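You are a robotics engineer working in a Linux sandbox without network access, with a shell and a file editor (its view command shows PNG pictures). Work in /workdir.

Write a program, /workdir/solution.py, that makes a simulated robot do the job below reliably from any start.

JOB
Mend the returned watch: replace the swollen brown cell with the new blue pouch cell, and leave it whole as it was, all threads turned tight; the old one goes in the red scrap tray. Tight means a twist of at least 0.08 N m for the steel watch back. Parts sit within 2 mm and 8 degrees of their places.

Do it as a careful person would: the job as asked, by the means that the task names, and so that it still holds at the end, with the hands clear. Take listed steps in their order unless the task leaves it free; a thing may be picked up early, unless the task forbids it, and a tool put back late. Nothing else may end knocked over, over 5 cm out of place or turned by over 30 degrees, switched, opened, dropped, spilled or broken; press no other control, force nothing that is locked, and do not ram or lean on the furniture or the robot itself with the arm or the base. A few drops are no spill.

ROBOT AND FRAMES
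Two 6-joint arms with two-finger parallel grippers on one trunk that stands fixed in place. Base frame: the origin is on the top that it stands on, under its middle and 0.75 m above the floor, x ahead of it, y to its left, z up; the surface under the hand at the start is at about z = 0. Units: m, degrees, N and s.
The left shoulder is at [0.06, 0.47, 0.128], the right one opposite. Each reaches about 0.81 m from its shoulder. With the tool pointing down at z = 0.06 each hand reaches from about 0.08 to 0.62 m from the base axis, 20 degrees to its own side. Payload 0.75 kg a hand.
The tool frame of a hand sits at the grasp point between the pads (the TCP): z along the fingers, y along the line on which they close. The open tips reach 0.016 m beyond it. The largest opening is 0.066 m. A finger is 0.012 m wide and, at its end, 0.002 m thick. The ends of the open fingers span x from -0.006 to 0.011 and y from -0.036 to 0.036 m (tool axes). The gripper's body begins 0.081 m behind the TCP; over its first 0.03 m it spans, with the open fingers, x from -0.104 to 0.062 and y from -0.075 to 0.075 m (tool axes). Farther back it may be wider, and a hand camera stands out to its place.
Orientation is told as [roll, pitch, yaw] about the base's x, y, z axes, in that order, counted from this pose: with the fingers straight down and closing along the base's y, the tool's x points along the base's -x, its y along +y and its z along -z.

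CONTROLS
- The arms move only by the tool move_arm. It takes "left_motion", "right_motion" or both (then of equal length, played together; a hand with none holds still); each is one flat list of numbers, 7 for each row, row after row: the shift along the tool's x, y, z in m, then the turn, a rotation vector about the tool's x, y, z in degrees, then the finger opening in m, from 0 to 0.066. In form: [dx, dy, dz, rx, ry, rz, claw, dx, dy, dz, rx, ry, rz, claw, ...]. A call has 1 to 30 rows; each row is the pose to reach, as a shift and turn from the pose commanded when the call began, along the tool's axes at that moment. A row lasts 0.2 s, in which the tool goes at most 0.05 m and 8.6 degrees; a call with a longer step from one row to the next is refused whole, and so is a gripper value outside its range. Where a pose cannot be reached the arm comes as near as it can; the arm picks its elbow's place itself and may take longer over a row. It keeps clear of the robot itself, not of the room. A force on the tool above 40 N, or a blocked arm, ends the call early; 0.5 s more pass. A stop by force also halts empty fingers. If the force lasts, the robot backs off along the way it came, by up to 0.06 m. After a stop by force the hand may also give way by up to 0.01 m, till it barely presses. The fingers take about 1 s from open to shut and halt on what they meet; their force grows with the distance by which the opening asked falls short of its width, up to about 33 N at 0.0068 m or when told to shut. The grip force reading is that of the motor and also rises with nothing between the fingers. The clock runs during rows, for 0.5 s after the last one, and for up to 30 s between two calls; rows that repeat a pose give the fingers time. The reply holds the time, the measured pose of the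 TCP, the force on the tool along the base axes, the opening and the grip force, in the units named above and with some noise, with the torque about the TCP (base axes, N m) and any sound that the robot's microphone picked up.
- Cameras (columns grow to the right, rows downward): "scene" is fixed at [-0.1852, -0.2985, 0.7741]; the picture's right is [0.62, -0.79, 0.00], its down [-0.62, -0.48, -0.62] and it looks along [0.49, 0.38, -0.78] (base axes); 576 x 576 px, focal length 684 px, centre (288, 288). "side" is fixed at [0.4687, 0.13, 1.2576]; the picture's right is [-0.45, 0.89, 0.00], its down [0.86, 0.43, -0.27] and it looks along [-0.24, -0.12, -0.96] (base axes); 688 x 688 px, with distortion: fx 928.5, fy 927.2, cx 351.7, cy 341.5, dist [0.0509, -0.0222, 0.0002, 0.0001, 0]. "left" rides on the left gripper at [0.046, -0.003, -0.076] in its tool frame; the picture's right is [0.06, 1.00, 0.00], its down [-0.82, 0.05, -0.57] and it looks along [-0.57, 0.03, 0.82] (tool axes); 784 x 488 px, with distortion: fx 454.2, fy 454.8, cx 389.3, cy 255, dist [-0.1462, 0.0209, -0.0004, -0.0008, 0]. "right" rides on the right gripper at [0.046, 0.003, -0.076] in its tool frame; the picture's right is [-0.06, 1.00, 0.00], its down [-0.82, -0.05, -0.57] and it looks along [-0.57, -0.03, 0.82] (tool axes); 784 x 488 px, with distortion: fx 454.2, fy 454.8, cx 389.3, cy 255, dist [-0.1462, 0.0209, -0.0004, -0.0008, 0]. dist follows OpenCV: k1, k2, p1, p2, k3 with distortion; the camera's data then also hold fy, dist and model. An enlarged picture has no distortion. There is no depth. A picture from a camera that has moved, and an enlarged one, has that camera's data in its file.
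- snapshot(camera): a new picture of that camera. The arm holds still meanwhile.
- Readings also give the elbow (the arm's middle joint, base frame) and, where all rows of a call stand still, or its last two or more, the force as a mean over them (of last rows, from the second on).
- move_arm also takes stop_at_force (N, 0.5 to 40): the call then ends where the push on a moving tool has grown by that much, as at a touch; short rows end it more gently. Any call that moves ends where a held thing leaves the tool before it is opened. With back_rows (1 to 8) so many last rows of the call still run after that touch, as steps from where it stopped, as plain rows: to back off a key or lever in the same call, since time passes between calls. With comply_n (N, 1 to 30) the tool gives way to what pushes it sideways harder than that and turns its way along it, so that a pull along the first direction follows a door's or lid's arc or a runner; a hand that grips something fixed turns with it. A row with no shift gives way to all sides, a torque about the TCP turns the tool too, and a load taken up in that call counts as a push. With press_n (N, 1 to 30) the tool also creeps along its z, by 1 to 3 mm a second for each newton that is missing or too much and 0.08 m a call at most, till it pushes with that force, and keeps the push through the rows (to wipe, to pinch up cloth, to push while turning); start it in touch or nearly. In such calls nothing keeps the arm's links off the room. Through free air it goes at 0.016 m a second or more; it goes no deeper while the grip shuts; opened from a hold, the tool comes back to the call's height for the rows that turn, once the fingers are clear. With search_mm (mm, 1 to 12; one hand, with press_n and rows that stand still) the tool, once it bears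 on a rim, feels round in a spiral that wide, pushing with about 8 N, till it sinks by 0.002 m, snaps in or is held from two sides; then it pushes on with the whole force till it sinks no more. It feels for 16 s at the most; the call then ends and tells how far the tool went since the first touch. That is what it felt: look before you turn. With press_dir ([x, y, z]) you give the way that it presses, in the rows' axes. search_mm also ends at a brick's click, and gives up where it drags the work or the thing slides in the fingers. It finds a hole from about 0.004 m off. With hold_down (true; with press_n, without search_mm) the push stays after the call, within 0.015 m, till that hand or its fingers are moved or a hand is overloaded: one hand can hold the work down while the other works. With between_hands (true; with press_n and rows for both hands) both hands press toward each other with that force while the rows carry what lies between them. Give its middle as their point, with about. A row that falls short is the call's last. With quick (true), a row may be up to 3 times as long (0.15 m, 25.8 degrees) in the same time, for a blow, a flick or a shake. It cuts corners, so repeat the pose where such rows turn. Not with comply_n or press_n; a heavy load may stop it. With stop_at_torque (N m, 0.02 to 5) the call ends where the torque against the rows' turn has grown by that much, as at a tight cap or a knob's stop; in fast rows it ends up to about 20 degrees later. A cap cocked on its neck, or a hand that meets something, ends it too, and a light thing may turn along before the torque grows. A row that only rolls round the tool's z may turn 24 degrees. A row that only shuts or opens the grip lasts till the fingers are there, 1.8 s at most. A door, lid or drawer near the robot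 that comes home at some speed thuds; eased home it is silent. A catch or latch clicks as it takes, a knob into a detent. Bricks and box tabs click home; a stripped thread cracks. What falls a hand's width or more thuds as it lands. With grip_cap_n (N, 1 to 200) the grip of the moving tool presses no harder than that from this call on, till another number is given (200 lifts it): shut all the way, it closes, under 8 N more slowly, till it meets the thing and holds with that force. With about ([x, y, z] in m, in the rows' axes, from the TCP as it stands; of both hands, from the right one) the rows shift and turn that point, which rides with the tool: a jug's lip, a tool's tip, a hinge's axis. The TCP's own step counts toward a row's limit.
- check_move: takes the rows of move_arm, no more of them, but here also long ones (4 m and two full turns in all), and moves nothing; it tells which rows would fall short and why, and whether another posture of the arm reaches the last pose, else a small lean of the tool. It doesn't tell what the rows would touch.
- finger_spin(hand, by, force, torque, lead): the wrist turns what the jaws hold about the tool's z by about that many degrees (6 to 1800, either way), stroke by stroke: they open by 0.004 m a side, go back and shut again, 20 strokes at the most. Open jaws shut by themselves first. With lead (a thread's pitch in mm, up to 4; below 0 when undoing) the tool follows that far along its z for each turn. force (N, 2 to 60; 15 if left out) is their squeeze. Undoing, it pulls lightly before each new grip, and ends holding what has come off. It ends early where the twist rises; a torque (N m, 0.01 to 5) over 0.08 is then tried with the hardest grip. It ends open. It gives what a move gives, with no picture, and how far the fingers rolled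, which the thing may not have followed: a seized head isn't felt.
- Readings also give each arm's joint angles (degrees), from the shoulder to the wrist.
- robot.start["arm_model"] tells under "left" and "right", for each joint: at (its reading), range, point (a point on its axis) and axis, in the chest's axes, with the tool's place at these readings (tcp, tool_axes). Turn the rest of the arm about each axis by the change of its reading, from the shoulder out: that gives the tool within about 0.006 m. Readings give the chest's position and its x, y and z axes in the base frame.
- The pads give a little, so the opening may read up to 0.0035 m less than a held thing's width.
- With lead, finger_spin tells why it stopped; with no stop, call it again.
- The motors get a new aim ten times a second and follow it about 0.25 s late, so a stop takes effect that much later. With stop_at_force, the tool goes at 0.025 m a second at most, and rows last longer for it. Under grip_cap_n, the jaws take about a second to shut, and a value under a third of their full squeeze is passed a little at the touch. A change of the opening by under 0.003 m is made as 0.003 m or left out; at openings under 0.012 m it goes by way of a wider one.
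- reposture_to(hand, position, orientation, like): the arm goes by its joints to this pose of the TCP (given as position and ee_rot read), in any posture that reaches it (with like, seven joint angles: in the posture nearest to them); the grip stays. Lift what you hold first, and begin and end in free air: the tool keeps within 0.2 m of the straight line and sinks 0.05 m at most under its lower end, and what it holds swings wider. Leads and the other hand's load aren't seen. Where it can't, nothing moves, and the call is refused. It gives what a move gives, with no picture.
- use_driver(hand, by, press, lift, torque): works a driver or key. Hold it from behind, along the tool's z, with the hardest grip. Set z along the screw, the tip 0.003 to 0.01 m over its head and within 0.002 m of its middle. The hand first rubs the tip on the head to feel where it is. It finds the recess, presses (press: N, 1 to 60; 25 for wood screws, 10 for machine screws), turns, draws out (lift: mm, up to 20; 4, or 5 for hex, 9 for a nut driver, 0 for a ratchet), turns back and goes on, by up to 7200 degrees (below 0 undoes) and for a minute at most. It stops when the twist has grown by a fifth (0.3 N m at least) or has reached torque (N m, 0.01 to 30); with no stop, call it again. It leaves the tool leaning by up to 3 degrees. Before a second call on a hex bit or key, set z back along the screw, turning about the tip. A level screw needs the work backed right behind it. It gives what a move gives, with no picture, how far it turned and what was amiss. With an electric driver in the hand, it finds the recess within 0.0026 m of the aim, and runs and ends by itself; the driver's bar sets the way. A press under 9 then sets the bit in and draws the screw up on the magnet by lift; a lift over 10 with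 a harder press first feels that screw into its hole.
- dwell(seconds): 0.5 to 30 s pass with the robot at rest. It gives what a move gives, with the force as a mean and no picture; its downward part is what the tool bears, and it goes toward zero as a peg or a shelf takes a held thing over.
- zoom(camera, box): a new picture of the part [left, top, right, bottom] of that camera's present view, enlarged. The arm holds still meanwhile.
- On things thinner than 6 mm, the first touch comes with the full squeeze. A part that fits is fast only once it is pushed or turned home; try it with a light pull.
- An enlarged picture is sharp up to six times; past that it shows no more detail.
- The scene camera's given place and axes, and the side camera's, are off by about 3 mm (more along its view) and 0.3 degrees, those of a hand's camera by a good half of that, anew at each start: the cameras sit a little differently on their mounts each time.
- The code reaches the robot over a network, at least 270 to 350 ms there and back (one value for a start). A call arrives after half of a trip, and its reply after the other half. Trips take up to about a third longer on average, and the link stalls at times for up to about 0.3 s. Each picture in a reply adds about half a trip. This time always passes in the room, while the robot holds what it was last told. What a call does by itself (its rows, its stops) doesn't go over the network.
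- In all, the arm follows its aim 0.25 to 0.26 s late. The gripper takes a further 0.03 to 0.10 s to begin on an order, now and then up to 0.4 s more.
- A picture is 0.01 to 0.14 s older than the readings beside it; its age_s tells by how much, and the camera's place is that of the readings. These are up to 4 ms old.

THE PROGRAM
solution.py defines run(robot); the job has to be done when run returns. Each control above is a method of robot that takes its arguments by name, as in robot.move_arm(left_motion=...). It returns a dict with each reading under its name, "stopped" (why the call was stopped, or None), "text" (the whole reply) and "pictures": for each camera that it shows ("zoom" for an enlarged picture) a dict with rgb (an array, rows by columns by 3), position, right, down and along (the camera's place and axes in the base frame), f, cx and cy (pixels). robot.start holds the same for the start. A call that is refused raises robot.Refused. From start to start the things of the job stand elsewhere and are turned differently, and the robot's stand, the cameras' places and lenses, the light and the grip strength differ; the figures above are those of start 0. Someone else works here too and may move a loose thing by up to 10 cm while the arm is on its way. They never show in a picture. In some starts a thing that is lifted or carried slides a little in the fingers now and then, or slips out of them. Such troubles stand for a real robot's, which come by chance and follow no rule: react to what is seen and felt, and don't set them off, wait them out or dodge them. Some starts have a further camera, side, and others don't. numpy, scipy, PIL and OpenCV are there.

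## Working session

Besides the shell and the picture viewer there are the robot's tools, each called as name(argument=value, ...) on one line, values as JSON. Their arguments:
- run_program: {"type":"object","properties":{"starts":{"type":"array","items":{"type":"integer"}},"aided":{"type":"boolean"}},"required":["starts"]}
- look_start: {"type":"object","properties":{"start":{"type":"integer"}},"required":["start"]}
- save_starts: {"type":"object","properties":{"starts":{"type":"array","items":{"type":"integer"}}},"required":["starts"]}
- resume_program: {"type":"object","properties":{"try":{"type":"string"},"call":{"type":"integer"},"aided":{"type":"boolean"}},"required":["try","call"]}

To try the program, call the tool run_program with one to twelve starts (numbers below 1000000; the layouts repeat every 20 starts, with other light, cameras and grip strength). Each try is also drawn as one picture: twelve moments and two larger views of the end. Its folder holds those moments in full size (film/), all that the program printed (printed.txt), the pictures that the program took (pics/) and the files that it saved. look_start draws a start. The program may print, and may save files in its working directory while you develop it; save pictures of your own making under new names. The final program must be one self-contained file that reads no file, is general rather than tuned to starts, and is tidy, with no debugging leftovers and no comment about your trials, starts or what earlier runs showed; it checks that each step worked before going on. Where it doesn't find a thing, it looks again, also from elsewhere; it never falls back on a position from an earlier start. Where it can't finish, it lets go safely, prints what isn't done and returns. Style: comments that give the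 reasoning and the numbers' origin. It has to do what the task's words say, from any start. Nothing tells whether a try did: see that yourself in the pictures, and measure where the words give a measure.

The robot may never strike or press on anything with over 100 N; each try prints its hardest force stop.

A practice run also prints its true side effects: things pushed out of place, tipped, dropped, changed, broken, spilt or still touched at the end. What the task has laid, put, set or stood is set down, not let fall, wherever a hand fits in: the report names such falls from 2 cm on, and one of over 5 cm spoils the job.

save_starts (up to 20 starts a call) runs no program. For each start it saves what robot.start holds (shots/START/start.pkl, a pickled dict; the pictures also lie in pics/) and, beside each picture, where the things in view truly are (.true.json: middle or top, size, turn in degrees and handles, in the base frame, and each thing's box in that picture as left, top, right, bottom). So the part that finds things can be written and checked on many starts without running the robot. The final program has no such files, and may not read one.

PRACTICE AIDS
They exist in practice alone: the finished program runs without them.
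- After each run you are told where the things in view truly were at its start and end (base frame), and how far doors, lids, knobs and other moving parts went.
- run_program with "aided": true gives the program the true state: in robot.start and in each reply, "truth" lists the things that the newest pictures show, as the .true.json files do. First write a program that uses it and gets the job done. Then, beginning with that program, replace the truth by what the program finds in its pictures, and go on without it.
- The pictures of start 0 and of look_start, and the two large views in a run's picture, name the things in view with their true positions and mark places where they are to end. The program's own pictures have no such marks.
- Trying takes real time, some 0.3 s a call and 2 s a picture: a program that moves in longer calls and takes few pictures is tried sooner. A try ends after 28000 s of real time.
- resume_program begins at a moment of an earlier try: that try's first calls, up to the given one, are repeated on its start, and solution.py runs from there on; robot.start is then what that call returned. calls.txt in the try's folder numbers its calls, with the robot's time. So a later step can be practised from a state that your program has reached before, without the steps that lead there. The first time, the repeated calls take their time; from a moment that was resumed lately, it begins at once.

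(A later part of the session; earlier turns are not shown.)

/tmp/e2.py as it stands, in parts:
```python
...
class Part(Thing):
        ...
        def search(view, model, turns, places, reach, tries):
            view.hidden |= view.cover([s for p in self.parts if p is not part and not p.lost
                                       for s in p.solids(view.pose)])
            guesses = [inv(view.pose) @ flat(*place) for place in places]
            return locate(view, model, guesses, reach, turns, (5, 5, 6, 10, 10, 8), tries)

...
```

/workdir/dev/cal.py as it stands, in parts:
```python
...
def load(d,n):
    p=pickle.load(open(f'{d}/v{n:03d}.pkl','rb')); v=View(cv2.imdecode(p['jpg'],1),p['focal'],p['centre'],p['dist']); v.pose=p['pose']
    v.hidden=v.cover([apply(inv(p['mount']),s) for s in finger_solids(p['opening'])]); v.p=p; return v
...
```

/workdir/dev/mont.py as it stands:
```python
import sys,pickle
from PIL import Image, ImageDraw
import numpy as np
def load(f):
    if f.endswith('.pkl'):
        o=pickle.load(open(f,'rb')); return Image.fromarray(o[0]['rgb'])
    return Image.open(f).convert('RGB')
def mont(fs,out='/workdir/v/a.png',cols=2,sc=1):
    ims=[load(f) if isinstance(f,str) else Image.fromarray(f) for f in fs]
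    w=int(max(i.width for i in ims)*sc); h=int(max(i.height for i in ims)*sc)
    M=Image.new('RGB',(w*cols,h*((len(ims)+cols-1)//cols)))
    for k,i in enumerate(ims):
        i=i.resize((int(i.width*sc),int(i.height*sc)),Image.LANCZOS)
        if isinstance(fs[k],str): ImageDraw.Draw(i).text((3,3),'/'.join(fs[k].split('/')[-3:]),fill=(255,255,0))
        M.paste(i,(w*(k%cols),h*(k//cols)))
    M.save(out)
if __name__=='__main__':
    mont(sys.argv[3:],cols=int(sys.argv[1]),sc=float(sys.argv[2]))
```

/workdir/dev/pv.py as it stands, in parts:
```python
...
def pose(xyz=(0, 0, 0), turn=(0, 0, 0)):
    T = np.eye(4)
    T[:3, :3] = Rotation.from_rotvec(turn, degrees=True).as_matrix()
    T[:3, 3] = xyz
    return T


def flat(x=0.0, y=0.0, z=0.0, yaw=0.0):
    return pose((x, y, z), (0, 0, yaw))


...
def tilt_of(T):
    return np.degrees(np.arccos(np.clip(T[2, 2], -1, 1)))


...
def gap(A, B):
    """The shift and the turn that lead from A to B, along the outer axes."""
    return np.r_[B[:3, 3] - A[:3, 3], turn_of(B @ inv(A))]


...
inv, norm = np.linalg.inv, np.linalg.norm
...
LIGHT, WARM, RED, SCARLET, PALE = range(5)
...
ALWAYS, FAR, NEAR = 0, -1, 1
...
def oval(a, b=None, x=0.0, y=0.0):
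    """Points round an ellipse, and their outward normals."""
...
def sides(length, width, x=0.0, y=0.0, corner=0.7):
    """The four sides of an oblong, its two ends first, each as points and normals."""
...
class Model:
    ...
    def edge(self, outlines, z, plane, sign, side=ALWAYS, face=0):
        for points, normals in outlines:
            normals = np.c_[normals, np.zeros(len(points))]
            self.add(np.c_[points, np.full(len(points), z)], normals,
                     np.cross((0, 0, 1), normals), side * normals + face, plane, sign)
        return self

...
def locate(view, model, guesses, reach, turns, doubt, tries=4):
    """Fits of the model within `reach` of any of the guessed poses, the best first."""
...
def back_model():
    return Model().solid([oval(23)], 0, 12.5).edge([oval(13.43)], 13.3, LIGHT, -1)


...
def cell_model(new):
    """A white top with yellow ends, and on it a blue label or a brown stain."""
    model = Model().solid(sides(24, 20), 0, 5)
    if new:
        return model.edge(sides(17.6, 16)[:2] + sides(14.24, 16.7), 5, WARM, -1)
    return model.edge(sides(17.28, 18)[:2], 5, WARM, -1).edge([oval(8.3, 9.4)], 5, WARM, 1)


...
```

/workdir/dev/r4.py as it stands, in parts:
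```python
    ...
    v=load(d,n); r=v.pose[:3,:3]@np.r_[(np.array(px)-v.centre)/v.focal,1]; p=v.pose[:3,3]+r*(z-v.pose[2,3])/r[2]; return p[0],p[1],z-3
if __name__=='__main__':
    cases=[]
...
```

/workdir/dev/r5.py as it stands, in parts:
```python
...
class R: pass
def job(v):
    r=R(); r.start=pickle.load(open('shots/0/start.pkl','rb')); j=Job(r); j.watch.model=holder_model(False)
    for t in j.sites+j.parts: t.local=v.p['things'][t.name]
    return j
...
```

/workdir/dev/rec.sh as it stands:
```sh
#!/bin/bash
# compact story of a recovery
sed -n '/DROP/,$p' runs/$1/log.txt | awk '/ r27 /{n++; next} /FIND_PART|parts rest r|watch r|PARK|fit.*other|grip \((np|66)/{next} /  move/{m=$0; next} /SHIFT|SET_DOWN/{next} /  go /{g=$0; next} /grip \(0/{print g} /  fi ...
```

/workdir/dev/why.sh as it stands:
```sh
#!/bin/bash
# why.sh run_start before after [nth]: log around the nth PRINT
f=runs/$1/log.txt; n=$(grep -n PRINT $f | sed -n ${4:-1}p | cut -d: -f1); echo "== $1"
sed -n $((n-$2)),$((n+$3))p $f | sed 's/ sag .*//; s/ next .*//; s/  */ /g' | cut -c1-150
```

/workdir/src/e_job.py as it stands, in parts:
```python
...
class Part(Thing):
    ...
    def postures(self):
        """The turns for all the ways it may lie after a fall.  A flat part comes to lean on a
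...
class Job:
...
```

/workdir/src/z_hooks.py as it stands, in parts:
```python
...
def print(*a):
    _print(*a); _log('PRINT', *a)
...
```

```bash
cd /workdir; for s in 602 603 611; do echo "=== $s"; dev/rec.sh 033_start$s 220 | head -16; done
```

```text
=== 602
 283 DROP coil [181 -56 44] [ -0 -0 -102]
 287  the coil has left the fingers
pic24 t0 r14 s94% n110;pic25 t0 r5 s93% n116; 296 TAKE coil
pic26 t0 r22 s98% n100; 304 look coil in site [182 -56. -0] [ -0 -1 -134] 
pic27 t0 r22 s97% n97; 312 look coil in site [182 -56 0 ] [ -0 -1 -135. ] 
pic28 t0 r22 s96% n95; 315 look coil in site [182 -56 0] [ 0 -1 -135. ] 
 332  the fingers do not get round the coil
 332 TAKE coil
pic29 t0 r22 s96% n102; 336 look coil in site [182 -54 -0] [ -0 -2 -134] 
pic30 t0 r22 s93% n95; 343 look coil in site [183 -54 0] [ -0 -1 -135. ] 
pic31 t0 r22 s93% n92; 345 look coil in site [183 -54 0] [ 0 -1 -135. ] 
 363  the fingers do not get round the coil
 363 TAKE coil
pic32 t0 r22 s95% n99; 367 look coil in site [183 -52 -0] [ -0 -2 -134] 
pic33 t0 r22 s94% n94; 372 look coil in site [183 -52 0] [ -0 -1 -135. ] 
pic34 t0 r22 s94% n93; 374 look coil in site [183 -52 0] [ 0 -1. -135. ] 
=== 603
 405 DROP swollen cell [194 -20 43] [ -0 0 -92]
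 408  the swollen cell has left the fingers
pic36 t0 cell s0% 0.91;pic37 t0 cell s0% 0.86;pic38 t0 cell s0% 0.93; 505 look swollen cell in site [194 -19 4] [-13 -18. -91] 
pic39 t0 cell s0% 0.96; 512 look swollen cell in site [195 -19 4] [-13 -17 -92] 
pic40 t0 cell s0% 0.95; 518 look swollen cell in site [195 -19 4] [-14 -17 -92. ] 
 522 go 2 err [ 0 0 -0 0 -0 -0] tipz 4 F [3.3, -10.8, 0]
 525 grip (0, 10) w 19 f 9.5
pic41 t0 tray s0% 1.00;pic42 t0 cell s0% 0.81;pic43 t0 cell s0% 0.95;pic44 t0 cell s0% 0.86;pic45 t0 tray s0% 1.00;pic46 t0 tray s0% 1.00;pic46 t0 cell s0% 0.77; 576 look swollen cell in site [-5 -6 21] [18 19 95] 
pic47 t0 tray s0% 1.00;pic47 t0 cell s0% 0.83; 581 look swollen cell in site [-4 -6 19] [19 19 96] 
 588 go 4 err [ 0 -0 0 -0 0 0] tipz 19 F [0.1, -6.8, 1]
 592 grip (0, 10) w 0 f 23.9
 595  the fingers have missed the swollen cell
pic48 t0 tray s0% 0.92;pic49 t0 cell s0% 0.54;pic50 t0 cell s0% 0.95;pic51 t0 cell s0% 0.86;pic52 t0 tray s0% 1.00;pic53 t0 tray s0% 1.00;pic53 t0 cell s0% 0.72; 621 look swollen cell in site [-4 -6 21] [16 17 96] 
pic54 t0 tray s0% 1.00;pic54 t0 cell s0% 0.88; 627 look swollen cell in site [-4 -6 18] [18 18 95] 
 629 go 1 err [-0 -0 0 -0 -0 -0] tipz 19 F [-0.8, 10.5, -0]
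 633 grip (0, 10) w 0 f 26.0
=== 611
 348 DROP swollen cell [160 29 42] [ 0 0 -81]
 351  the swollen cell has left the fingers
pic35 t0 tray s0% 0.90;pic36 t0 cell s0% 0.53;pic37 t0 cell s0% 0.33;pic38 t0 cell s0% 0.96;pic39 t0 cell s0% 0.89;pic40 t0 tray s0% 0.38;pic40 t0 tray s0% 1.00;pic41 t0 tray s0% 1.00;pic41 t0 cell s0% 0.38; 415  the swo
pic42 t0 tray s0% 0.90;pic43 t0 cell s0% 0.52;pic44 t0 cell s0% 0.37;pic45 t0 cell s0% 0.96;pic46 t0 cell s0% 0.90;pic47 t0 tray s0% 0.94;pic48 t0 tray s0% 0.94;pic48 t0 cell s0% 0.80; 479 look swollen cell in site [45 1
pic49 t0 tray s0% 0.96;pic49 t0 cell s0% 0.80; 482 look swollen cell in site [44 15 18] [-17 -18 82] 
 484 go 1 err [ 0 0 0 -0 0 0] tipz 19 F [-0.2, 3.0, 4]
 488 grip (0, 10) w 0 f 0.0
 490  the fingers have missed the swollen cell
pic50 t0 tray s0% 1.00;pic51 t0 cell s0% 0.53;pic52 t0 cell s0% 0.46;pic53 t0 cell s0% 0.96;pic54 t0 cell s0% 0.89;pic55 t0 tray s0% 0.34;pic55 t0 tray s0% 1.00;pic56 t0 tray s0% 1.00;pic56 t0 cell s0% 0.35; 553  the swo
pic57 t0 tray s0% 0.91;pic58 t0 cell s0% 0.52;pic59 t0 cell s0% 0.38;pic60 t0 cell s0% 0.96;pic61 t0 cell s0% 0.89;pic62 t0 tray s0% 0.41;pic62 t0 tray s0% 1.00;pic63 t0 tray s0% 1.00;pic63 t0 cell s0% 0.37; 653  the swo
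pic64 t0 tray s0% 0.90;pic65 t0 cell s0% 0.52;pic66 t0 cell s0% 0.42;pic67 t0 cell s0% 0.96;pic68 t0 cell s0% 0.90;pic69 t0 tray s0% 0.41;pic69 t0 tray s0% 1.00;pic70 t0 tray s0% 1.00;pic70 t0 cell s0% 0.44; 753  the swo
pic71 t0 tray s0% 0.89;pic72 t0 cell s0% 0.54;pic73 t0 cell s0% 0.41;pic74 t0 cell s0% 0.96;pic75 t0 cell s0% 0.88;pic76 t0 tray s0% 0.41;pic76 t0 tray s0% 1.00;pic77 t0 tray s0% 1.00;pic77 t0 cell s0% 0.37; 853  the swo
pic78 t0 tray s0% 0.86;pic79 t0 cell s0% 0.52;pic80 t0 cell s0% 0.36;pic81 t0 cell s0% 0.96;pic82 t0 cell s0% 0.89;pic83 t0 tray s0% 0.44;pic83 t0 tray s0% 1.00;pic84 t0 tray s0% 1.00;pic84 t0 cell s0% 0.38; 953  the swo
pic85 t0 tray s0% 0.84;pic86 t0 cell s0% 0.52;pic87 t0 cell s0% 0.37;pic88 t0 cell s0% 0.95;pic89 t0 cell s0% 0.88;pic90 t0 tray s0% 0.45;pic90 t0 tray s0% 1.00;pic91 t0 tray s0% 1.00;pic91 t0 cell s0% 0.38;1052  the swo
pic92 t0 tray s0% 0.84;pic93 t0 cell s0% 0.53;pic94 t0 cell s0% 0.36;pic95 t0 cell s0% 0.95;pic96 t0 cell s0% 0.88;pic97 t0 tray s0% 0.45;pic97 t0 tray s0% 1.00;pic98 t0 tray s0% 1.00;pic98 t0 cell s0% 0.37;1152  the swo
1152 PRINT Giving up: ten tries have failed. Not done: put the swollen cell in the tray; put in the new cell; put back the clip; put back the coil; screw on the back; tighten the back.
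```

```bash
cd /workdir && for s in 604 609; do echo "=== $s"; dev/rec.sh 033_start$s 220 | head -24; done
```

```text
=== 604
 211 DROP back [132 -96 36 ] [-0 -0 17]
 215  the back has left the fingers
pic17 t0 r14 s100% n67;pic18 t0 r5 s100% n67; 225 TAKE back
pic19 t0 r22 s100% n67; 232 look back in site [130 -86 2] [-4 -1 -0] 
pic20 t0 r22 s100% n67; 237 look back in site [130 -86 2] [-5 -1 0. ] 
pic21 t0 r22 s100% n67; 244 look back in site [130 -86 2] [-5 -2 -0. ] 
 253 go 5 err [ 0 0 1 -0 0 -0] tipz 10 F [0.3, 0.7, 1]
 255 grip (0, 20) w 43 f 17.7
pic23 t0 r7 s100% n67; 266 look back in site [-55 -1 23 ] [-0 -0 90. ] in hand [ 2 -0 -7] [ 0 -0 -90]
pic24 t0 r7 s100% n67; 277 look back in site [-57 -2 14] [-5 4 90] 
 277 TAKE coil
pic26 t0 r7 s97% n103; 293 look coil in site [ 0 0 28] [-0 -1 0. ] 
pic27 t0 r7 s97% n100; 297 look coil in site [ 0 0 28. ] [-0 -1 0. ] 
 306 go 5 err [-0 -0 0 -0 0 -0 ] tipz 27 F [-1.6, -7.9, -3]
 309 grip (0, 8) w 24 f 8.7
pic29 t0 r7 s92% n67; 324 look coil in site [ 0 23 20] [ 2 -0 0] in hand [ 0 -0 -1] [ -2 -4 -179]
pic30 t0 r7 s93% n90; 331 look coil in site [-0 20 11] [-0 -1 0] 
 331 TAKE clip
pic32 t0 r7 s93% n95; 349  [-0 -0 21] [-0 0 0] 
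pic33 t0 r7 s93% n95; 353  [-0 -0 21 ] [-0 0 0] 
 356 go 1 err [-0 -0 0 -0 0 0] tipz 24 F [0.7, 1.5, 4]
 358 grip (0, 200) w 29 f 30.8
 360 TEXT heard: pop
pic35 t0 r7 s90% n66; 374  [ 0 -22 17] [ 0 -0 90] in hand [ 0 -0 -3] [ 0 0 -90]
=== 609
 220 DROP back [ 146 -155 39 ] [ -0 0 -10]
 224  the back has left the fingers
pic18 t0 r14 s100% n49;pic19 t0 r5 s100% n49;pic21 t0 r7 s100% n67; 244 look back in site [-47 -23 11] [ 12 17 102] 
pic22 t0 r7 s100% n67; 250 look back in site [-47 -23 11] [ 12 17 102] 
 254 go 2 err [ 0 -0 0 0 -0 -0] tipz 8 F [3.1, 7.5, 0]
 256 grip (0, 10) w 44 f 8.2
pic24 t0 r14 s100% n67;pic25 t0 r5 s100% n67;pic26 t0 r22 s100% n67; 300 look back in site [ 35 -226 1] [ 30 -25 -85] 
pic27 t0 r22 s100% n67; 308 look back in site [ 33 -224 2 ] [ 29 -24 -85] 
 318 TEXT stopped in row 5 (right hand): the force on the tool passed its limit at 46 N (the readings are from after the stop); the commanded pose is now the measured one
 319  the right hand was stopped: stopped in row 5 (right hand): the force on the tool passed its limit at 46 N (the readings are from after the stop); the commanded pose is now the measured one
pic29 t0 r14 s100% n67;pic30 t0 r5 s100% n67;pic31 t0 r22 s100% n67; 334 look back in site [ 34 -227 2] [ 26 -29 -87] 
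pic32 t0 r22 s100% n67; 340 look back in site [ 33 -226 3] [ 24 -31 -88] 
 355 TEXT stopped in row 5 (right hand): the force on the tool passed its limit at 41 N (the readings are from after the stop); the commanded pose is now the measured one
 356  the right hand was stopped: stopped in row 5 (right hand): the force on the tool passed its limit at 41 N (the readings are from after the stop); the commanded pose is now the measured one
pic34 t0 r14 s100% n67;pic35 t0 r5 s100% n67;pic36 t0 r22 s100% n67; 372 look back in site [ 35 -227. 2] [ 27 -28 -86] 
pic37 t0 r22 s100% n67; 379 look back in site [ 32 -225 3] [ 24 -29 -87] 
 392 TEXT stopped in row 5 (right hand): the force on the tool passed its limit at 41 N (the readings are from after the stop); the commanded pose is now the measured one
 393  the right hand was stopped: stopped in row 5 (right hand): the force on the tool passed its limit at 41 N (the readings are from after the stop); the commanded pose is now the measured one
pic39 t0 r14 s100% n67;pic40 t0 r5 s100% n67;pic41 t0 r22 s100% n67; 409 look back in site [ 35 -227 2] [ 27 -29 -87] 
pic42 t0 r22 s100% n67; 416 look back in site [ 32 -226 3] [ 24 -30 -88] 
 424 TEXT stopped in row 5 (right hand): the force on the tool passed its limit at 45 N (the readings are from after the stop); the commanded pose is now the measured one
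 426  the right hand was stopped: stopped in row 5 (right hand): the force on the tool passed its limit at 45 N (the readings are from after the stop); the commanded pose is now the measured one
pic44 t0 r14 s100% n67;pic45 t0 r5 s100% n67;pic46 t0 r22 s100% n67; 441 look back in site [ 35 -227 2] [ 29 -26 -85] 
pic47 t0 r22 s100% n67; 448 look back in site [ 32 -225 2] [ 26 -24 -86] 
```

```bash
cd /workdir && python3 dev/mont.py 3 0.55 runs/033_start603/o038.jpg runs/033_start603/o044.jpg runs/033_start603/o047.jpg runs/033_start611/o039.jpg runs/033_start611/o041.jpg runs/033_start602/o028.jpg runs/033_start609/o022.jpg runs/033_start609/o027.jpg runs/033_start604/o024.jpg
```

```text
(no output)
```

View /workdir/v/a.png

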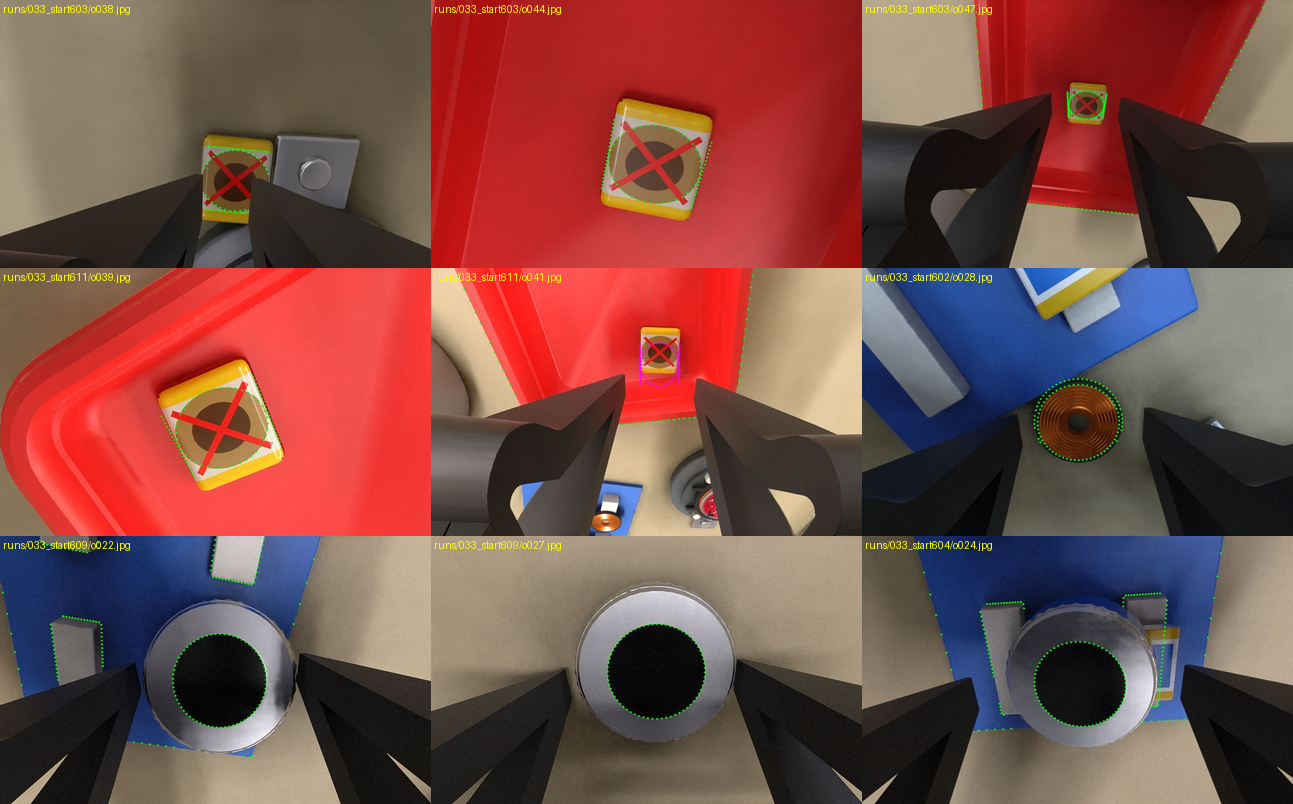

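```bash
cd /workdir && grep -n "new cell\|label" runs/033_start604/log.txt | head -8 | cut -c1-170; grep -h "new cell r35" runs/0{28,32,33}_*/log.txt | cut -c1-110
```

```text
28:  85.7    fit pic9 new cell r35 share 0.31 n31 weak 0.00 off [ 66.72  -8.4   -0.06   0.07   0.   179.65] next 0.31 0.3s
205: 461.5 FIND_PART new cell real 452
213: 500.5    fit pic43 new cell r30 share 0.40 n40 weak 0.06 off [ 19.   -10.41   0.78  32.49  34.72  89.49] next 0.35 0.8s
214: 500.5    fit pic44 new cell r30 share 0.41 n41 weak 0.00 off [ 27.42 -14.9    0.86  10.71  21.59 105.57] next 0.38 0.7s
218: 508.0    fit pic46 new cell r30 share 0.53 n53 weak 0.00 off [-18.12   5.64   4.55  22.03 -12.83  25.28] next 0.53 0.7s
219: 508.0    fit pic47 new cell r30 share 0.53 n53 weak 0.00 off [ -9.94  -1.72   4.43   3.59 -17.17  24.98] next 0.53 0.7s
223: 519.9    fit pic49 new cell r30 share 0.45 n45 weak 0.00 off [ -3.57  13.5   -0.18  30.98  16.82 120.95] next 0.43 0.7s
224: 519.9    fit pic50 new cell r30 share 0.45 n45 weak 0.00 off [  0.33  29.12  -0.86  53.89 -21.09  25.39] next 0.44 0.7s
  87.0    fit pic9 new cell r35 share 1.00 n100 weak 1.00 off [ -56.17  -21.98   -0.15    0.16   -0.37 -179.88
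  90.2    fit pic9 new cell r35 share 1.00 n100 weak 1.00 off [-56.16 -21.98  -0.1   -0.87   0.06 179.95] next
  89.9    fit pic9 new cell r35 share 1.00 n100 weak 1.00 off [ -56.1   -22.16   -0.05   -0.68    0.5  -179.77
  88.9    fit pic9 new cell r35 share 1.00 n100 weak 1.00 off [ -56.08  -21.99   -0.29    0.62   -0.13 -179.98
  95.6    fit pic9 new cell r35 share 1.00 n87 weak 1.00 off [-56.01 -21.97  -0.37   0.1    0.34 179.94] next 
  87.7    fit pic9 new cell r35 share 1.00 n100 weak 1.00 off [-56.15 -22.06  -0.16  -0.53  -0.43 179.98] next
  79.1    fit pic9 new cell r35 share 1.00 n100 weak 1.00 off [ -56.03  -21.89   -0.46    0.04   -1.12 -179.99
  97.2    fit pic9 new cell r35 share 1.00 n100 weak 1.00 off [-56.24 -22.05  -0.19  -0.21  -0.22 179.91] next
  87.9    fit pic9 new cell r35 share 1.00 n100 weak 1.00 off [ -56.06  -22.14   -0.16   -0.06   -1.51 -179.82
  94.0    fit pic9 new cell r35 share 1.00 n80 weak 1.00 off [ -56.1   -21.94   -0.09    0.18   -0.22 -179.97]
  91.9    fit pic9 new cell r35 share 1.00 n100 weak 1.00 off [ -56.03  -22.18   -0.01   -0.84    0.02 -179.99
  86.1    fit pic9 new cell r35 share 1.00 n100 weak 1.00 off [-56.16 -22.03  -0.18   0.16  -0.62 179.77] next
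  83.1    fit pic9 new cell r35 share 1.00 n100 weak 1.00 off [ -56.19  -22.04   -0.17    0.32   -0.17 -179.93
  89.8    fit pic9 new cell r35 share 1.00 n100 weak 1.00 off [ -56.05  -22.03   -0.55    0.88   -0.88 -179.91
  88.1    fit pic9 new cell r35 share 1.00 n100 weak 1.00 off [-56.1  -22.03  -0.24  -0.03   1.81 179.88] next
  89.5    fit pic9 new cell r35 share 1.00 n100 weak 1.00 off [-56.2  -22.03  -0.15  -0.51  -0.04 179.94] next
  90.1    fit pic9 new cell r35 share 1.00 n100 weak 1.00 off [-56.24 -22.05  -0.19  -0.35  -0.21 179.85] next
  92.4    fit pic9 new cell r35 share 1.00 n100 weak 1.00 off [-55.99 -22.    -0.39   0.24   1.   179.93] next
  90.3    fit pic9 new cell r35 share 1.00 n82 weak 1.00 off [ -56.13  -21.92   -0.2     0.7    -0.29 -179.96]
  85.3    fit pic9 new cell r35 share 1.00 n92 weak 1.00 off [-56.11 -21.98  -0.08  -0.7    0.12 179.94] next 
  82.7    fit pic9 new cell r35 share 1.00 n100 weak 1.00 off [ -56.17  -22.03   -0.15    0.41   -0.1  -179.93
  81.9    fit pic9 new cell r35 share 1.00 n100 weak 1.00 off [ -56.17  -22.05   -0.21    0.27   -0.46 -179.8 
  93.3    fit pic9 new cell r35 share 1.00 n100 weak 1.00 off [-56.17 -22.07  -0.11   0.75  -0.57 179.91] next
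  89.0    fit pic9 new cell r35 share 1.00 n100 weak 1.00 off [ -56.07  -22.     -0.42    0.66   -0.62 -179.93
  85.7    fit pic9 new cell r35 share 0.31 n31 weak 0.00 off [ 66.72  -8.4   -0.06   0.07   0.   179.65] next 
  81.9    fit pic9 new cell r35 share 1.00 n100 weak 1.00 off [-56.14 -22.07  -0.2   -0.3   -0.63 179.83] next
  85.2    fit pic9 new cell r35 share 1.00 n100 weak 1.00 off [-55.95 -22.16  -0.35   0.39   0.58 179.96] next
  77.0    fit pic9 new cell r35 share 1.00 n100 weak 1.00 off [-56.03 -22.07  -0.26  -0.03   1.7  179.95] next
  90.7    fit pic9 new cell r35 share 1.00 n100 weak 1.00 off [ -56.14  -22.1    -0.17   -0.33   -0.61 -179.7 
  91.9    fit pic9 new cell r35 share 1.00 n100 weak 1.00 off [-56.19 -22.01  -0.14  -0.52  -0.19 179.96] next
  79.6    fit pic9 new cell r35 share 1.00 n100 weak 1.00 off [ -56.08  -22.05   -0.2     0.06   -1.05 -179.82
  91.1    fit pic9 new cell r35 share 1.00 n100 weak 1.00 off [-56.15 -22.02  -0.06  -0.65  -0.07 179.94] next
```

```bash
cd /workdir && sed -n 18,30p runs/033_start604/log.txt | cut -c1-150; python3 dev/mont.py 2 0.7 runs/033_start604/o008.jpg runs/033_start604/o009.jpg
```

```text
  49.9 PARK left real 41
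  55.6   move l [ 98. 202. 216.] err [ 1.2  -0.1  -0.13] F [-0.5, -0.4, -7.9] sag [0.19 0.02 0.09] [-0.01 -0.05  0.05]
  67.6   move l [323. 470. 216.] err [-0.1 -0.1 -0.3] F [-10.2, -1.5, -5.9] sag [-0.05 -0.04  0.06] [ 0.01 -0.04  0.07]
  67.6 FIND_SITE right parts rest real 52
  67.6    fit pic6 parts rest r100 share 0.54 n294 weak 0.00 off [-130.31  100.13   -0.17   -0.05   -0.    -63.03] next 0.42 0.7s
  67.6    fit pic7 parts rest r100 share 0.93 n562 weak 0.21 off [-132.07  101.18    2.94   -0.15    0.06  -63.04] next 0.61 0.7s
  82.0   move r [ 118. -188.  212.] err [ 0.96  0.84 -0.84] F [-1.0, -8.1, -5.1] sag [ 0.09 -0.12  0.25] [-0.01 -0.06 -0.02]
  85.7   move r [ 117. -189.  136.] err [ 0.26 -0.26 -0.4 ] F [0.6, 1.5, 4.6] sag [ 0.09 -0.1   0.21] [-0.01 -0.06 -0.03]
  85.7    fit pic8 parts rest r50 share 0.99 n492 weak 0.62 off [ -6.09 -13.74   1.36  -2.98   2.06  -1.43] next 0.99 0.3s
  85.7    fit pic9 parts rest r5 share 0.98 n492 weak 0.38 off [ 0.09  0.09 -0.54  0.54 -0.14 -0.03] next 0.00 0.0s
  85.7    fit pic9 new cell r35 share 0.31 n31 weak 0.00 off [ 66.72  -8.4   -0.06   0.07   0.   179.65] next 0.31 0.3s
  85.7 FIND_SITE right watch real 72
  85.7    fit pic10 watch r100 share 0.85 n231 weak 0.00 off [-101.22  328.04   -1.05    0.01    0.13  -90.03] next 0.63 0.7s
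```

View /workdir/v/a.png

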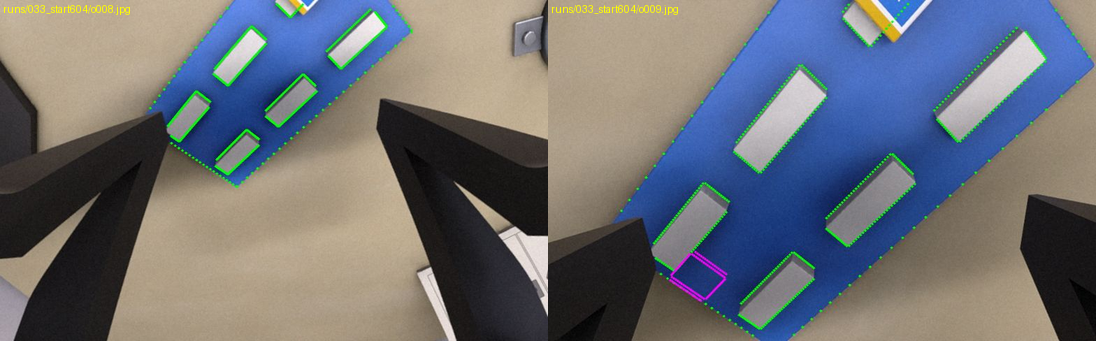

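```bash
cd /workdir && cat dev/r4.py | head -12; grep -n "def load" -A8 dev/cal.py; cat > dev/r13.py <<'EOF'
from r5 import *
import re
def cases(run):
    for f in sorted(glob.glob(f'runs/{run}*/log.txt')):
        L=open(f).read().split('\n'); seen=0
        for i,l in enumerate(L):
            m=re.search(r'fit pic(\d+) (back|coil|swollen cell|new cell) r5 ',l)
            if m and seen<3: seen+=1; yield f[:-8],int(m[1]),m[2]
def one(a):
    d,n,name=a; v=load(d,n); v.fingers=v.hidden; j=job(v); p=[p for p in j.parts if p.name==name][0]
    nx=load(d,n+1).p['things'][name] if os.path.exists(f'{d}/v{n+1:03d}.pkl') else None
    place=(nx@p.middle)[:3,3]-p.middle[:3,3]
    out=f'{d[-12:]}/{n} {name[:7]} got t{tilt_of(nx):.0f} z{nx[2,3]:.0f}'
    for model in [p.model]+([MODELS[name]] if name in MODELS else []):
        fits=locate(v,model,[inv(v.pose)@flat(*place)],5,p.postures(),(5,5,6,10,10,8),30); keep=[]
        for f in sorted(fits,key=lambda f:-f.share):
            T=v.pose@f.X
            if f.share>.6 and all(norm(T[:3,2]-U[:3,2])>.15 for _,U in keep): keep.append((f.share,T))
        out+='\n      '+' | '.join('%.2f t%.0f z%.0f'%(s,tilt_of(T),T[2,3]) for s,T in keep[:4])
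    return out
def back():
    return back_model().edge([oval(21.3)],13.3,PALE,0)
def cell(new):
    m=cell_model(new); return m.edge(sides(24,20,corner=2),4.2,PALE,0,FAR).edge(sides(24,20,corner=2),0.8,PALE,0,NEAR)
MODELS={'back':back(),'swollen cell':cell(False),'new cell':cell(True)}
import os
if __name__=='__main__':
    with Pool(2) as P: print(*P.map(one,list(cases('033'))+list(cases('032_start518'))),sep='\n')
EOF
time python3 dev/r13.py
```

```text
from cal import *
import time, prog
from multiprocessing import Pool
cv2.setNumThreads(1)
clip=Part('clip', clip_model(), 180, seat=21.43, catch=5.0, perch=1.35, tips=3.0,yaws=(90, -90), spare=8, force=200, tumbled=tumbled_clip_model())
K=1.5
_i=View.__init__
def init(self,*a,**k):
    _i(self,*a,**k); p=self.planes; self.planes=p[:4]+(np.log(3*p[0])-K*p[1],)
View.__init__=init
def one(a):
    d,n,place,want=a; v=load(d,n); m=clip.tumbled
4:def load(d,n):
5-    p=pickle.load(open(f'{d}/v{n:03d}.pkl','rb')); v=View(cv2.imdecode(p['jpg'],1),p['focal'],p['centre'],p['dist']); v.pose=p['pose']
6-    v.hidden=v.cover([apply(inv(p['mount']),s) for s in finger_solids(p['opening'])]); v.p=p; return v
7-def looks(runs):
8-  for d in sorted(sum([glob.glob(f'runs/{a}_*') for a in runs],[])):
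9-    L=open(d+'/log.txt').read().split('\n'); sec=None; seen={}
10-    for i,l in enumerate(L):
11-        m=re.match(r'\s*[\d.]+ (TAKE|PUT|UNSCREW|PRESS_CLIP|SCREW_ON) (.*?) ?real',l)
12-        if m: sec=m.group(1)+' '+m.group(2).replace('right ','').replace('left ',''); seen[sec]=seen.get(sec,0)+1; sec+=str(seen[sec])multiprocessing.pool.RemoteTraceback: 
"""
Traceback (most recent call last):
  File "/workdir/dev/r13.py", line 10, in one
    d,n,name=a; v=load(d,n); v.fingers=v.hidden; j=job(v); p=[p for p in j.parts if p.name==name][0]
                                                   ~~~^^^
  File "/workdir/dev/r5.py", line 8, in job
    for t in j.sites+j.parts: t.local=v.p['things'][t.name]
                                      ~~~~~~~~~~~~~^^^^^^^^
KeyError: 'watch'
"""

The above exception was the direct cause of the following exception:

Traceback (most recent call last):
  File "/workdir/dev/r13.py", line 28, in <module>
    with Pool(2) as P: print(*P.map(one,list(cases('033'))+list(cases('032_start518'))),sep='\n')
                              ~~~~~^^^^^^^^^^^^^^^^^^^^^^^^^^^^^^^^^^^^^^^^^^^^^^^^^^^^
KeyError: 'watch'

real	0m5.100s
user	0m8.053s
sys	0m0.207s
```

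```bash
cd /workdir && sed -i 's/^        L=open(f).read().split(.\\n.); seen=0/        L=open(f).read().split("FIND_PART",1)[-1].split("\\n"); seen=0/; s/if m and seen<3/if m and seen<2/' dev/r13.py && time python3 dev/r13.py
```

```text
033_start600/62 coil got t34 z7
      0.95 t34 z7 | 0.86 t9 z7 | 0.84 t17 z7 | 0.84 t20 z4
033_start600/68 coil got t36 z8
      0.89 t35 z8 | 0.84 t11 z7 | 0.77 t40 z6 | 0.75 t24 z6
033_start601/37 swollen got t20 z5
      0.94 t31 z6 | 0.94 t21 z6 | 0.93 t22 z8 | 0.89 t11 z8
      0.94 t15 z3 | 0.91 t24 z4 | 0.81 t26 z4 | 0.79 t38 z5
033_start601/45 swollen got t26 z14
      0.90 t6 z8 | 0.85 t47 z8 | 0.80 t25 z14 | 0.80 t17 z10
      0.78 t50 z13 | 0.77 t18 z13 | 0.73 t43 z14 | 0.71 t26 z13
033_start602/25 coil got t0 z-1
      0.92 t0 z-1 | 0.71 t17 z-6 | 0.71 t17 z-5 | 0.70 t35 z-1
033_start603/37 swollen got t20 z3
      0.86 t20 z2 | 0.64 t27 z1
      0.81 t21 z1 | 0.66 t29 z0
033_start603/44 swollen got t21 z24
      0.85 t21 z24 | 0.75 t2 z23 | 0.72 t14 z23 | 0.70 t16 z26
      0.66 t20 z23 | 0.63 t46 z19 | 0.60 t40 z18
033_start604/18 back got t5 z3
      1.00 t5 z3 | 1.00 t56 z8
      1.00 t5 z2 | 0.75 t7 z3 | 0.74 t52 z8
033_start605/42 new cel got t22 z2
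      0.98 t26 z8 | 0.86 t44 z-2 | 0.72 t44 z1 | 0.71 t28 z-0
      1.00 t30 z7 | 0.83 t42 z6 | 0.76 t14 z4 | 0.67 t29 z0
033_start605/43 new cel got t22 z2
      0.98 t26 z8 | 0.85 t43 z-1 | 0.72 t28 z-1 | 0.71 t48 z5
      1.00 t30 z8 | 0.78 t43 z5 | 0.74 t18 z4 | 0.65 t29 z-0
033_start606/19 back got t47 z4
      1.00 t1 z-0 | 1.00 t47 z4
      1.00 t1 z-1 | 0.80 t43 z4 | 0.77 t14 z1
033_start606/25 back got t0 z0
      1.00 t1 z0 | 1.00 t40 z3
      1.00 t0 z-0 | 0.83 t10 z1 | 0.78 t11 z4 | 0.68 t44 z4
033_start607/67 new cel got t2 z23
      1.00 t2 z23 | 0.81 t22 z24 | 0.78 t28 z25 | 0.75 t20 z23
      1.00 t2 z24 | 0.81 t28 z23 | 0.80 t19 z24 | 0.78 t18 z24
033_start607/68 new cel got t3 z23
      1.00 t3 z23 | 0.77 t18 z26 | 0.70 t28 z25 | 0.68 t46 z28
      1.00 t1 z24 | 0.81 t19 z22 | 0.80 t11 z24 | 0.75 t17 z24
033_start608/37 swollen got t3 z3
      0.90 t2 z3 | 0.84 t9 z3 | 0.73 t15 z4 | 0.73 t48 z2
      0.81 t6 z-5 | 0.74 t18 z-6 | 0.72 t16 z-7 | 0.72 t15 z-3
033_start609/19 back got t20 z12
      1.00 t19 z12 | 1.00 t35 z13 | 0.75 t19 z9 | 0.73 t7 z9
      0.98 t20 z11 | 0.96 t30 z12
033_start609/25 back got t43 z3
      1.00 t43 z3 | 1.00 t0 z-1 | 0.63 t17 z-3
      0.98 t0 z-2 | 0.82 t9 z-2 | 0.69 t42 z2 | 0.67 t29 z1
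033_start610/45 new cel got t2 z-1
      1.00 t2 z-1 | 0.95 t40 z-3 | 0.85 t24 z-11 | 0.82 t32 z-10
      1.00 t3 z-2 | 0.77 t17 z-0 | 0.73 t24 z-2 | 0.68 t27 z-3
033_start610/46 new cel got t2 z-0
      1.00 t2 z-1 | 0.95 t40 z-2 | 0.85 t25 z-11 | 0.76 t45 z-7
      1.00 t3 z-1 | 0.76 t22 z-1 | 0.71 t21 z0 | 0.64 t23 z-2
033_start611/39 swollen got t23 z23
      0.88 t23 z23 | 0.80 t26 z24 | 0.78 t24 z23 | 0.77 t20 z24
      0.66 t52 z23 | 0.63 t20 z23 | 0.63 t46 z19 | 0.62 t44 z20
033_start611/46 swollen got t23 z23
      0.88 t23 z23 | 0.81 t28 z25 | 0.79 t18 z21 | 0.77 t24 z23
      0.64 t53 z23 | 0.64 t40 z18 | 0.64 t21 z23 | 0.62 t50 z24
032_start518/26 coil got t1 z27
      0.93 t1 z27 | 0.79 t15 z20 | 0.75 t19 z24 | 0.74 t29 z26
real	0m13.414s
user	0m23.587s
sys	0m0.232s
```

```bash
cd /workdir && cat > dev/r14.py <<'EOF'
from r5 import *
import re,os,collections
def cases(run):
    for f in sorted(glob.glob(f'runs/{run}*/log.txt')):
        for l in open(f).read().split('FIND_PART')[0].split('\n'):
            m=re.search(r'fit pic(\d+) (back|swollen cell|new cell) r7 ',l)
            if m: yield f[:-8],int(m[1]),m[2]
def cell(new,z=3.0,x=24):
    return cell_model(new).edge(sides(x,20,corner=3)[:2],4.2,PALE,0,FAR).edge(sides(x,20,corner=3)[:2],0.8,PALE,0,NEAR)
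MODELS={'back':[back_model().edge([oval(21.3)],13.3,PALE,0),back_model().edge([oval(21.5)],13.0,LIGHT,0)],'swollen cell':[cell(False)],'new cell':[cell(True)]}
def one(a):
    d,n,name=a; v=load(d,n); r=R(); r.start=START; 
    p=[p for p in J.parts if p.name==name][0]; T=v.p['things'][name]; under=flat(*T[:3,3])
    turns=[t@inv(under)@T for t in p.turns(6)]; doubt=(3,3,3,4,4,6 if p.period else .01)
    fits=[locate(v,m,[inv(v.pose)@under],7,turns,doubt)[0] for m in [p.model]+MODELS[name]]
    return name,[(f.share,f.weakest,*gap(v.pose@fits[0].X,v.pose@f.X)[:5],tilt_of(v.pose@f.X)) for f in fits]
START=pickle.load(open('shots/0/start.pkl','rb')); r=R(); r.start=START; J=Job(r)
if __name__=='__main__':
    with Pool(2) as P: res=P.map(one,list(cases('028'))+list(cases('033')))
    np.set_printoptions(precision=2,suppress=True,linewidth=200)
    for name in MODELS:
        A=np.array([r for n,r in res if n==name]); print(name,len(A))
        for k in range(A.shape[1]):
            print('  share',np.percentile(A[:,k,0],(0,5,50)),'weak',np.percentile(A[:,k,1],(0,5,50)),'mean',A[:,k,2:7].mean(0),'sd',A[:,k,2:7].std(0),'tilt',np.percentile(A[:,k,7],(50,95,100)))
EOF
time python3 dev/r14.py
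```

```text
back 163
  share [1. 1. 1.] weak [1. 1. 1.] mean [ 0.  0.  0. -0. -0.] sd [0. 0. 0. 0. 0.] tilt [0.47 0.9  1.69]
  share [0.83 0.89 0.94] weak [0.7  0.8  0.91] mean [ 0.15  0.17 -0.36  0.31 -0.36] sd [0.14 0.3  0.13 0.63 0.28] tilt [0.52 1.21 2.14]
  share [0.68 0.71 0.87] weak [0.5  0.56 0.79] mean [-0.03  0.4  -0.25  0.34 -0.09] sd [0.49 0.59 1.11 0.81 0.65] tilt [0.67 2.35 3.08]
swollen cell 60
  share [0.83 0.84 0.96] weak [0.68 0.75 0.91] mean [ 0.  0.  0. -0.  0.] sd [0. 0. 0. 0. 0.] tilt [0.82 1.74 2.  ]
  share [0.72 0.79 0.96] weak [0.   0.31 0.9 ] mean [ 0.05 -0.59 -1.53 -1.13 -0.1 ] sd [0.12 0.45 0.73 1.09 0.46] tilt [2.22 2.85 3.08]
new cell 119
  share [1. 1. 1.] weak [1. 1. 1.] mean [ 0.  0.  0.  0. -0.] sd [0. 0. 0. 0. 0.] tilt [0.49 1.32 2.21]
  share [0.96 0.99 1.  ] weak [0.6  0.91 1.  ] mean [-0.03 -0.19  0.34 -0.16  0.23] sd [0.05 0.22 0.36 0.67 0.27] tilt [0.65 2.09 3.36]
real	0m12.494s
user	0m23.275s
sys	0m0.965s
```

```bash
cd /workdir && grep -n "PUT right new cell" runs/033_start607/log.txt | head -1; sed -n '/TAKE new cell/,/PRINT/p' runs/033_start607/log.txt | grep -v "fit pic" | sed 's/ sag .*//; s/  */ /g' | cut -c1-150 | head -44; dev/why.sh 033_start600 5 0; dev/why.sh 033_start610 8 0
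```

```text
200: 477.4 PUT right new cell watch real 455
 409.4 TAKE new cell real 407
 409.4 PARK left real 407
 418.0 move l [117. 123. 216.] err [0. 0.4 0.11] F [0.7, -0.8, -6.9]
 431.5 move l [322. 470. 216.] err [-1.2 -0.2 -0.47] F [-8.3, -1.0, -5.1]
 445.8 move r [ 6. -198. 215.] err [0.76 0.75 0.29] F [3.8, -9.7, -4.9]
 452.0 move r [ 5. -198. 61.] err [-0.34 0.15 0.66] F [-0.6, 1.4, 7.2]
 454.4 grip (np.float64(28.000000000000004),) w 27.6 f 0.0
 456.9 go 1 err [-0.34 -0.18 0.37 0.14 0.02 -0.13] tipz 28.1 F [1.3, 1.2, 6.1]
 456.9 look new cell in site [-56.31 -22.02 11.55] [ 0.17 -0.23 -0. ] 
 461.0 go 2 err [ 0.22 0.43 0.2 0.07 -0.08 0.11] tipz 19.1 F [1.7, -3.9, -3.6]
 461.0 look new cell in site [-56.23 -22.04 11.66] [ 0.03 -0.08 0.08] 
 472.4 go 7 err [-0.18 0.8 0.23 0.35 0.07 0.3 ] tipz 13.2 F [0.4, 4.5, 3.2]
 475.1 grip (0, 8) w 19.5 f 8.8
 477.4 move r [ 2. -202. 42.] err [ 0.6 0.4 -1.6] F [0.3, 0.7, -9.4]
 477.4 PUT right new cell watch real 455
 479.2 move r [ 3. -202. 60.] err [ 0.6 -0.4 -0.34] F [-0.9, 1.6, -9.4]
 485.4 move r [118. -66. 59.] err [-0.23 -0.69 -0.85] F [-2.5, -12.0, -0.8]
 489.5 go 2 err [-0.12 0.58 -0.44 0.13 -0.13 0. ] tipz 30.5 F [2.1, 8.7, 2.2]
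 489.5 look new cell in site [ 0.42 -0.75 29.68] [ 0.73 -0.74 0.73] in hand [-3.08 -0.08 -0.61] [ -2.16 -0.23 -179.87]
 499.2 go 6 err [-0.05 -0.24 0.37 -0.43 -0.19 0.05] tipz 25.7 F [-0.3, -4.0, -0.8]
 499.2 look new cell in site [ 0.93 0.28 25.28] [ 0.3 -0.53 0.1 ] in hand [-3.12 -0.08 -0.52] [ -2.33 -0.27 -179.87]
 511.6 go 8 err [ 0.13 0.21 -0.21 -0. 0.2 -0.07] tipz 25.0 F [-0.4, 0.5, -1.8]
 511.6 look new cell in site [-0.45 0.11 23.86] [-0.19 0.1 -0.07] in hand [-3.05 -0.09 -0.65] [ -2.09 -0.22 -179.87]
 520.9 go 6 err [ 0.1 0.81 0.94 0.58 -0.25 0.05] tipz 23.3 F [1.6, 7.2, 4.7]
 520.9 look new cell in site [-1.07 -0.18 22.69] [0.17 0.62 0.06] in hand [-3.07 -0.08 -0.65] [ -2.08 -0.18 -179.88]
 523.3 move r [121. -68. 43.] err [ 0. 0.8 -0.8] F [-0.3, 1.2, -8.5]
 530.8 go 5 err [ 0.02 0.21 0.12 0.61 -0.2 -0.14] tipz 25.4 F [0.1, -1.2, -1.5]
 530.8 look new cell in site [-0.18 0.03 24.86] [ 0.11 0.6 -0.17] in hand [-3.07 -0.08 -0.64] [ -2.11 -0.12 -179.88]
 536.2 go 3 err [-0.09 0.3 1.18 0.39 -0.13 -0.08] tipz 23.5 F [1.3, 9.8, 9.2]
 536.2 look new cell in site [-0.44 0.19 22.71] [ 0.12 0.41 -0.08] in hand [-3.07 -0.08 -0.64] [ -2.11 -0.14 -179.89]
 538.6 move r [121. -69. 41.] err [ 0.1 -0.2 -2.2] F [0.2, -0.5, -7.4]
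 538.6 go 0 err [ 0.28 0.1 -0.08 0.21 -0.03 -0.09] tipz 25.2 F [0.2, -0.5, -7.4]
 538.6 look new cell in site [-0.28 0.17 24.38] [ 0.04 0.18 -0.1 ] in hand [-3.06 -0.08 -0.64] [ -2.1 -0.16 -179.88]
 543.5 go 3 err [ 0.48 0.82 1.17 0.07 -0.15 -0.01] tipz 23.5 F [0.6, 6.9, 4.2]
 543.5 look new cell in site [-1.03 0.35 22.82] [0.21 0.02 0.01] in hand [-3.1 -0.08 -0.56] [ -2.24 -0.29 -179.92]
 546.0 move r [121. -69. 42.] err [-0.3 -0.6 -1.2] F [-0.3, 0.2, -8.1]
 553.2 go 5 err [-0.24 -0.2 0.29 -0.17 0. -0.1 ] tipz 25.6 F [0.8, 4.0, 0.6]
 553.2 look new cell in site [ 0.55 -0.28 25.1 ] [ 0.03 -0.2 -0.19] in hand [-3.1 -0.08 -0.56] [ -2.25 -0.31 -179.94]
 564.0 go 7 err [ 0. -0.07 -0.35 0.19 0.05 0.03] tipz 24.9 F [2.2, 7.6, 0.8]
 564.0 look new cell in site [-0.14 -0.1 24.16] [-0.14 0.29 0.1 ] in hand [-3.07 -0.08 -0.63] [ -2.13 -0.19 -179.9 ]
 568.9 go 3 err [-0.36 0.46 1.26 0.38 -0.09 0.09] tipz 23.6 F [1.0, 6.9, 6.6]
 568.9 look new cell in site [-0.6 -0.29 22.75] [0.02 0.38 0.08] in hand [-3.07 -0.08 -0.63] [ -2.1 -0.12 -179.89]
 571.3 move r [121. -69. 43.] err [-0.3 0.1 -1. ] F [0.9, 2.2, -7.4]
 571.3 PRINT put in the new cell: the new cell does not go in
== 033_start600
 390.3 go 1 err [-0.74 0.37 -0.95 0.48 0.07 -0.08] tipz 29.0 F [-8.0, 14.4, 1.1]
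 390.3 fit pic34 watch r5 share 0.99 n194 weak 1.00 off [ 0.01 0.39 0.06 -0.02 0.26 0.06]
 390.3 fit pic34 swollen cell r7 share 0.91 n74 weak 0.83 off [ -0.02 -0.01 0.03 -0.74 0.61 -87.88]
 390.3 look swollen cell in site [-0.21 -0.1 21.53] [-0.87 -0.06 -0.59] 
 404.7 go 9 err [ 0.26 -0.52 2.24 -0.16 -0.18 -0.01] tipz 26.3 F [0.4, -2.1, -0.3]
 404.7 PRINT put the swollen cell in the tray: the fingers do not get round the swollen cell
== 033_start610
 108.0 fit pic15 watch r5 share 0.93 n199 weak 0.82 off [ 0.09 -0.25 -0.04 0.27 -0.13 -0.17]
 108.0 fit pic15 back r7 share 1.00 n67 weak 1.00 off [ -0.03 -0.12 0.03 -0.11 1.09 -92.27]
 108.0 look back in site [ 0.12 -0.02 19.33] [-0.77 0.61 0. ] 
 110.6 go 1 err [-0.26 -0.75 -0.89 -0.01 0.03 0.04] tipz 30.5 F [1.0, -0.5, 3.6]
 110.6 fit pic16 watch r5 share 0.91 n182 weak 0.67 off [ 0.15 0.07 0.17 -0.03 -0. -0.03]
 110.6 fit pic16 back r7 share 1.00 n67 weak 1.00 off [ -0.04 0.01 0.02 0.02 1.04 -92.3 ]
 110.6 look back in site [ 0.12 -0.06 19.35] [-0.66 0.66 -0. ] 
 124.5 go 9 err [ 0.09 0.09 0.02 0.2 -0.23 -0.03] tipz 25.5 F [2.1, 8.4, -0.5]
 124.5 PRINT unscrew the back: the fingers do not get round the back
```

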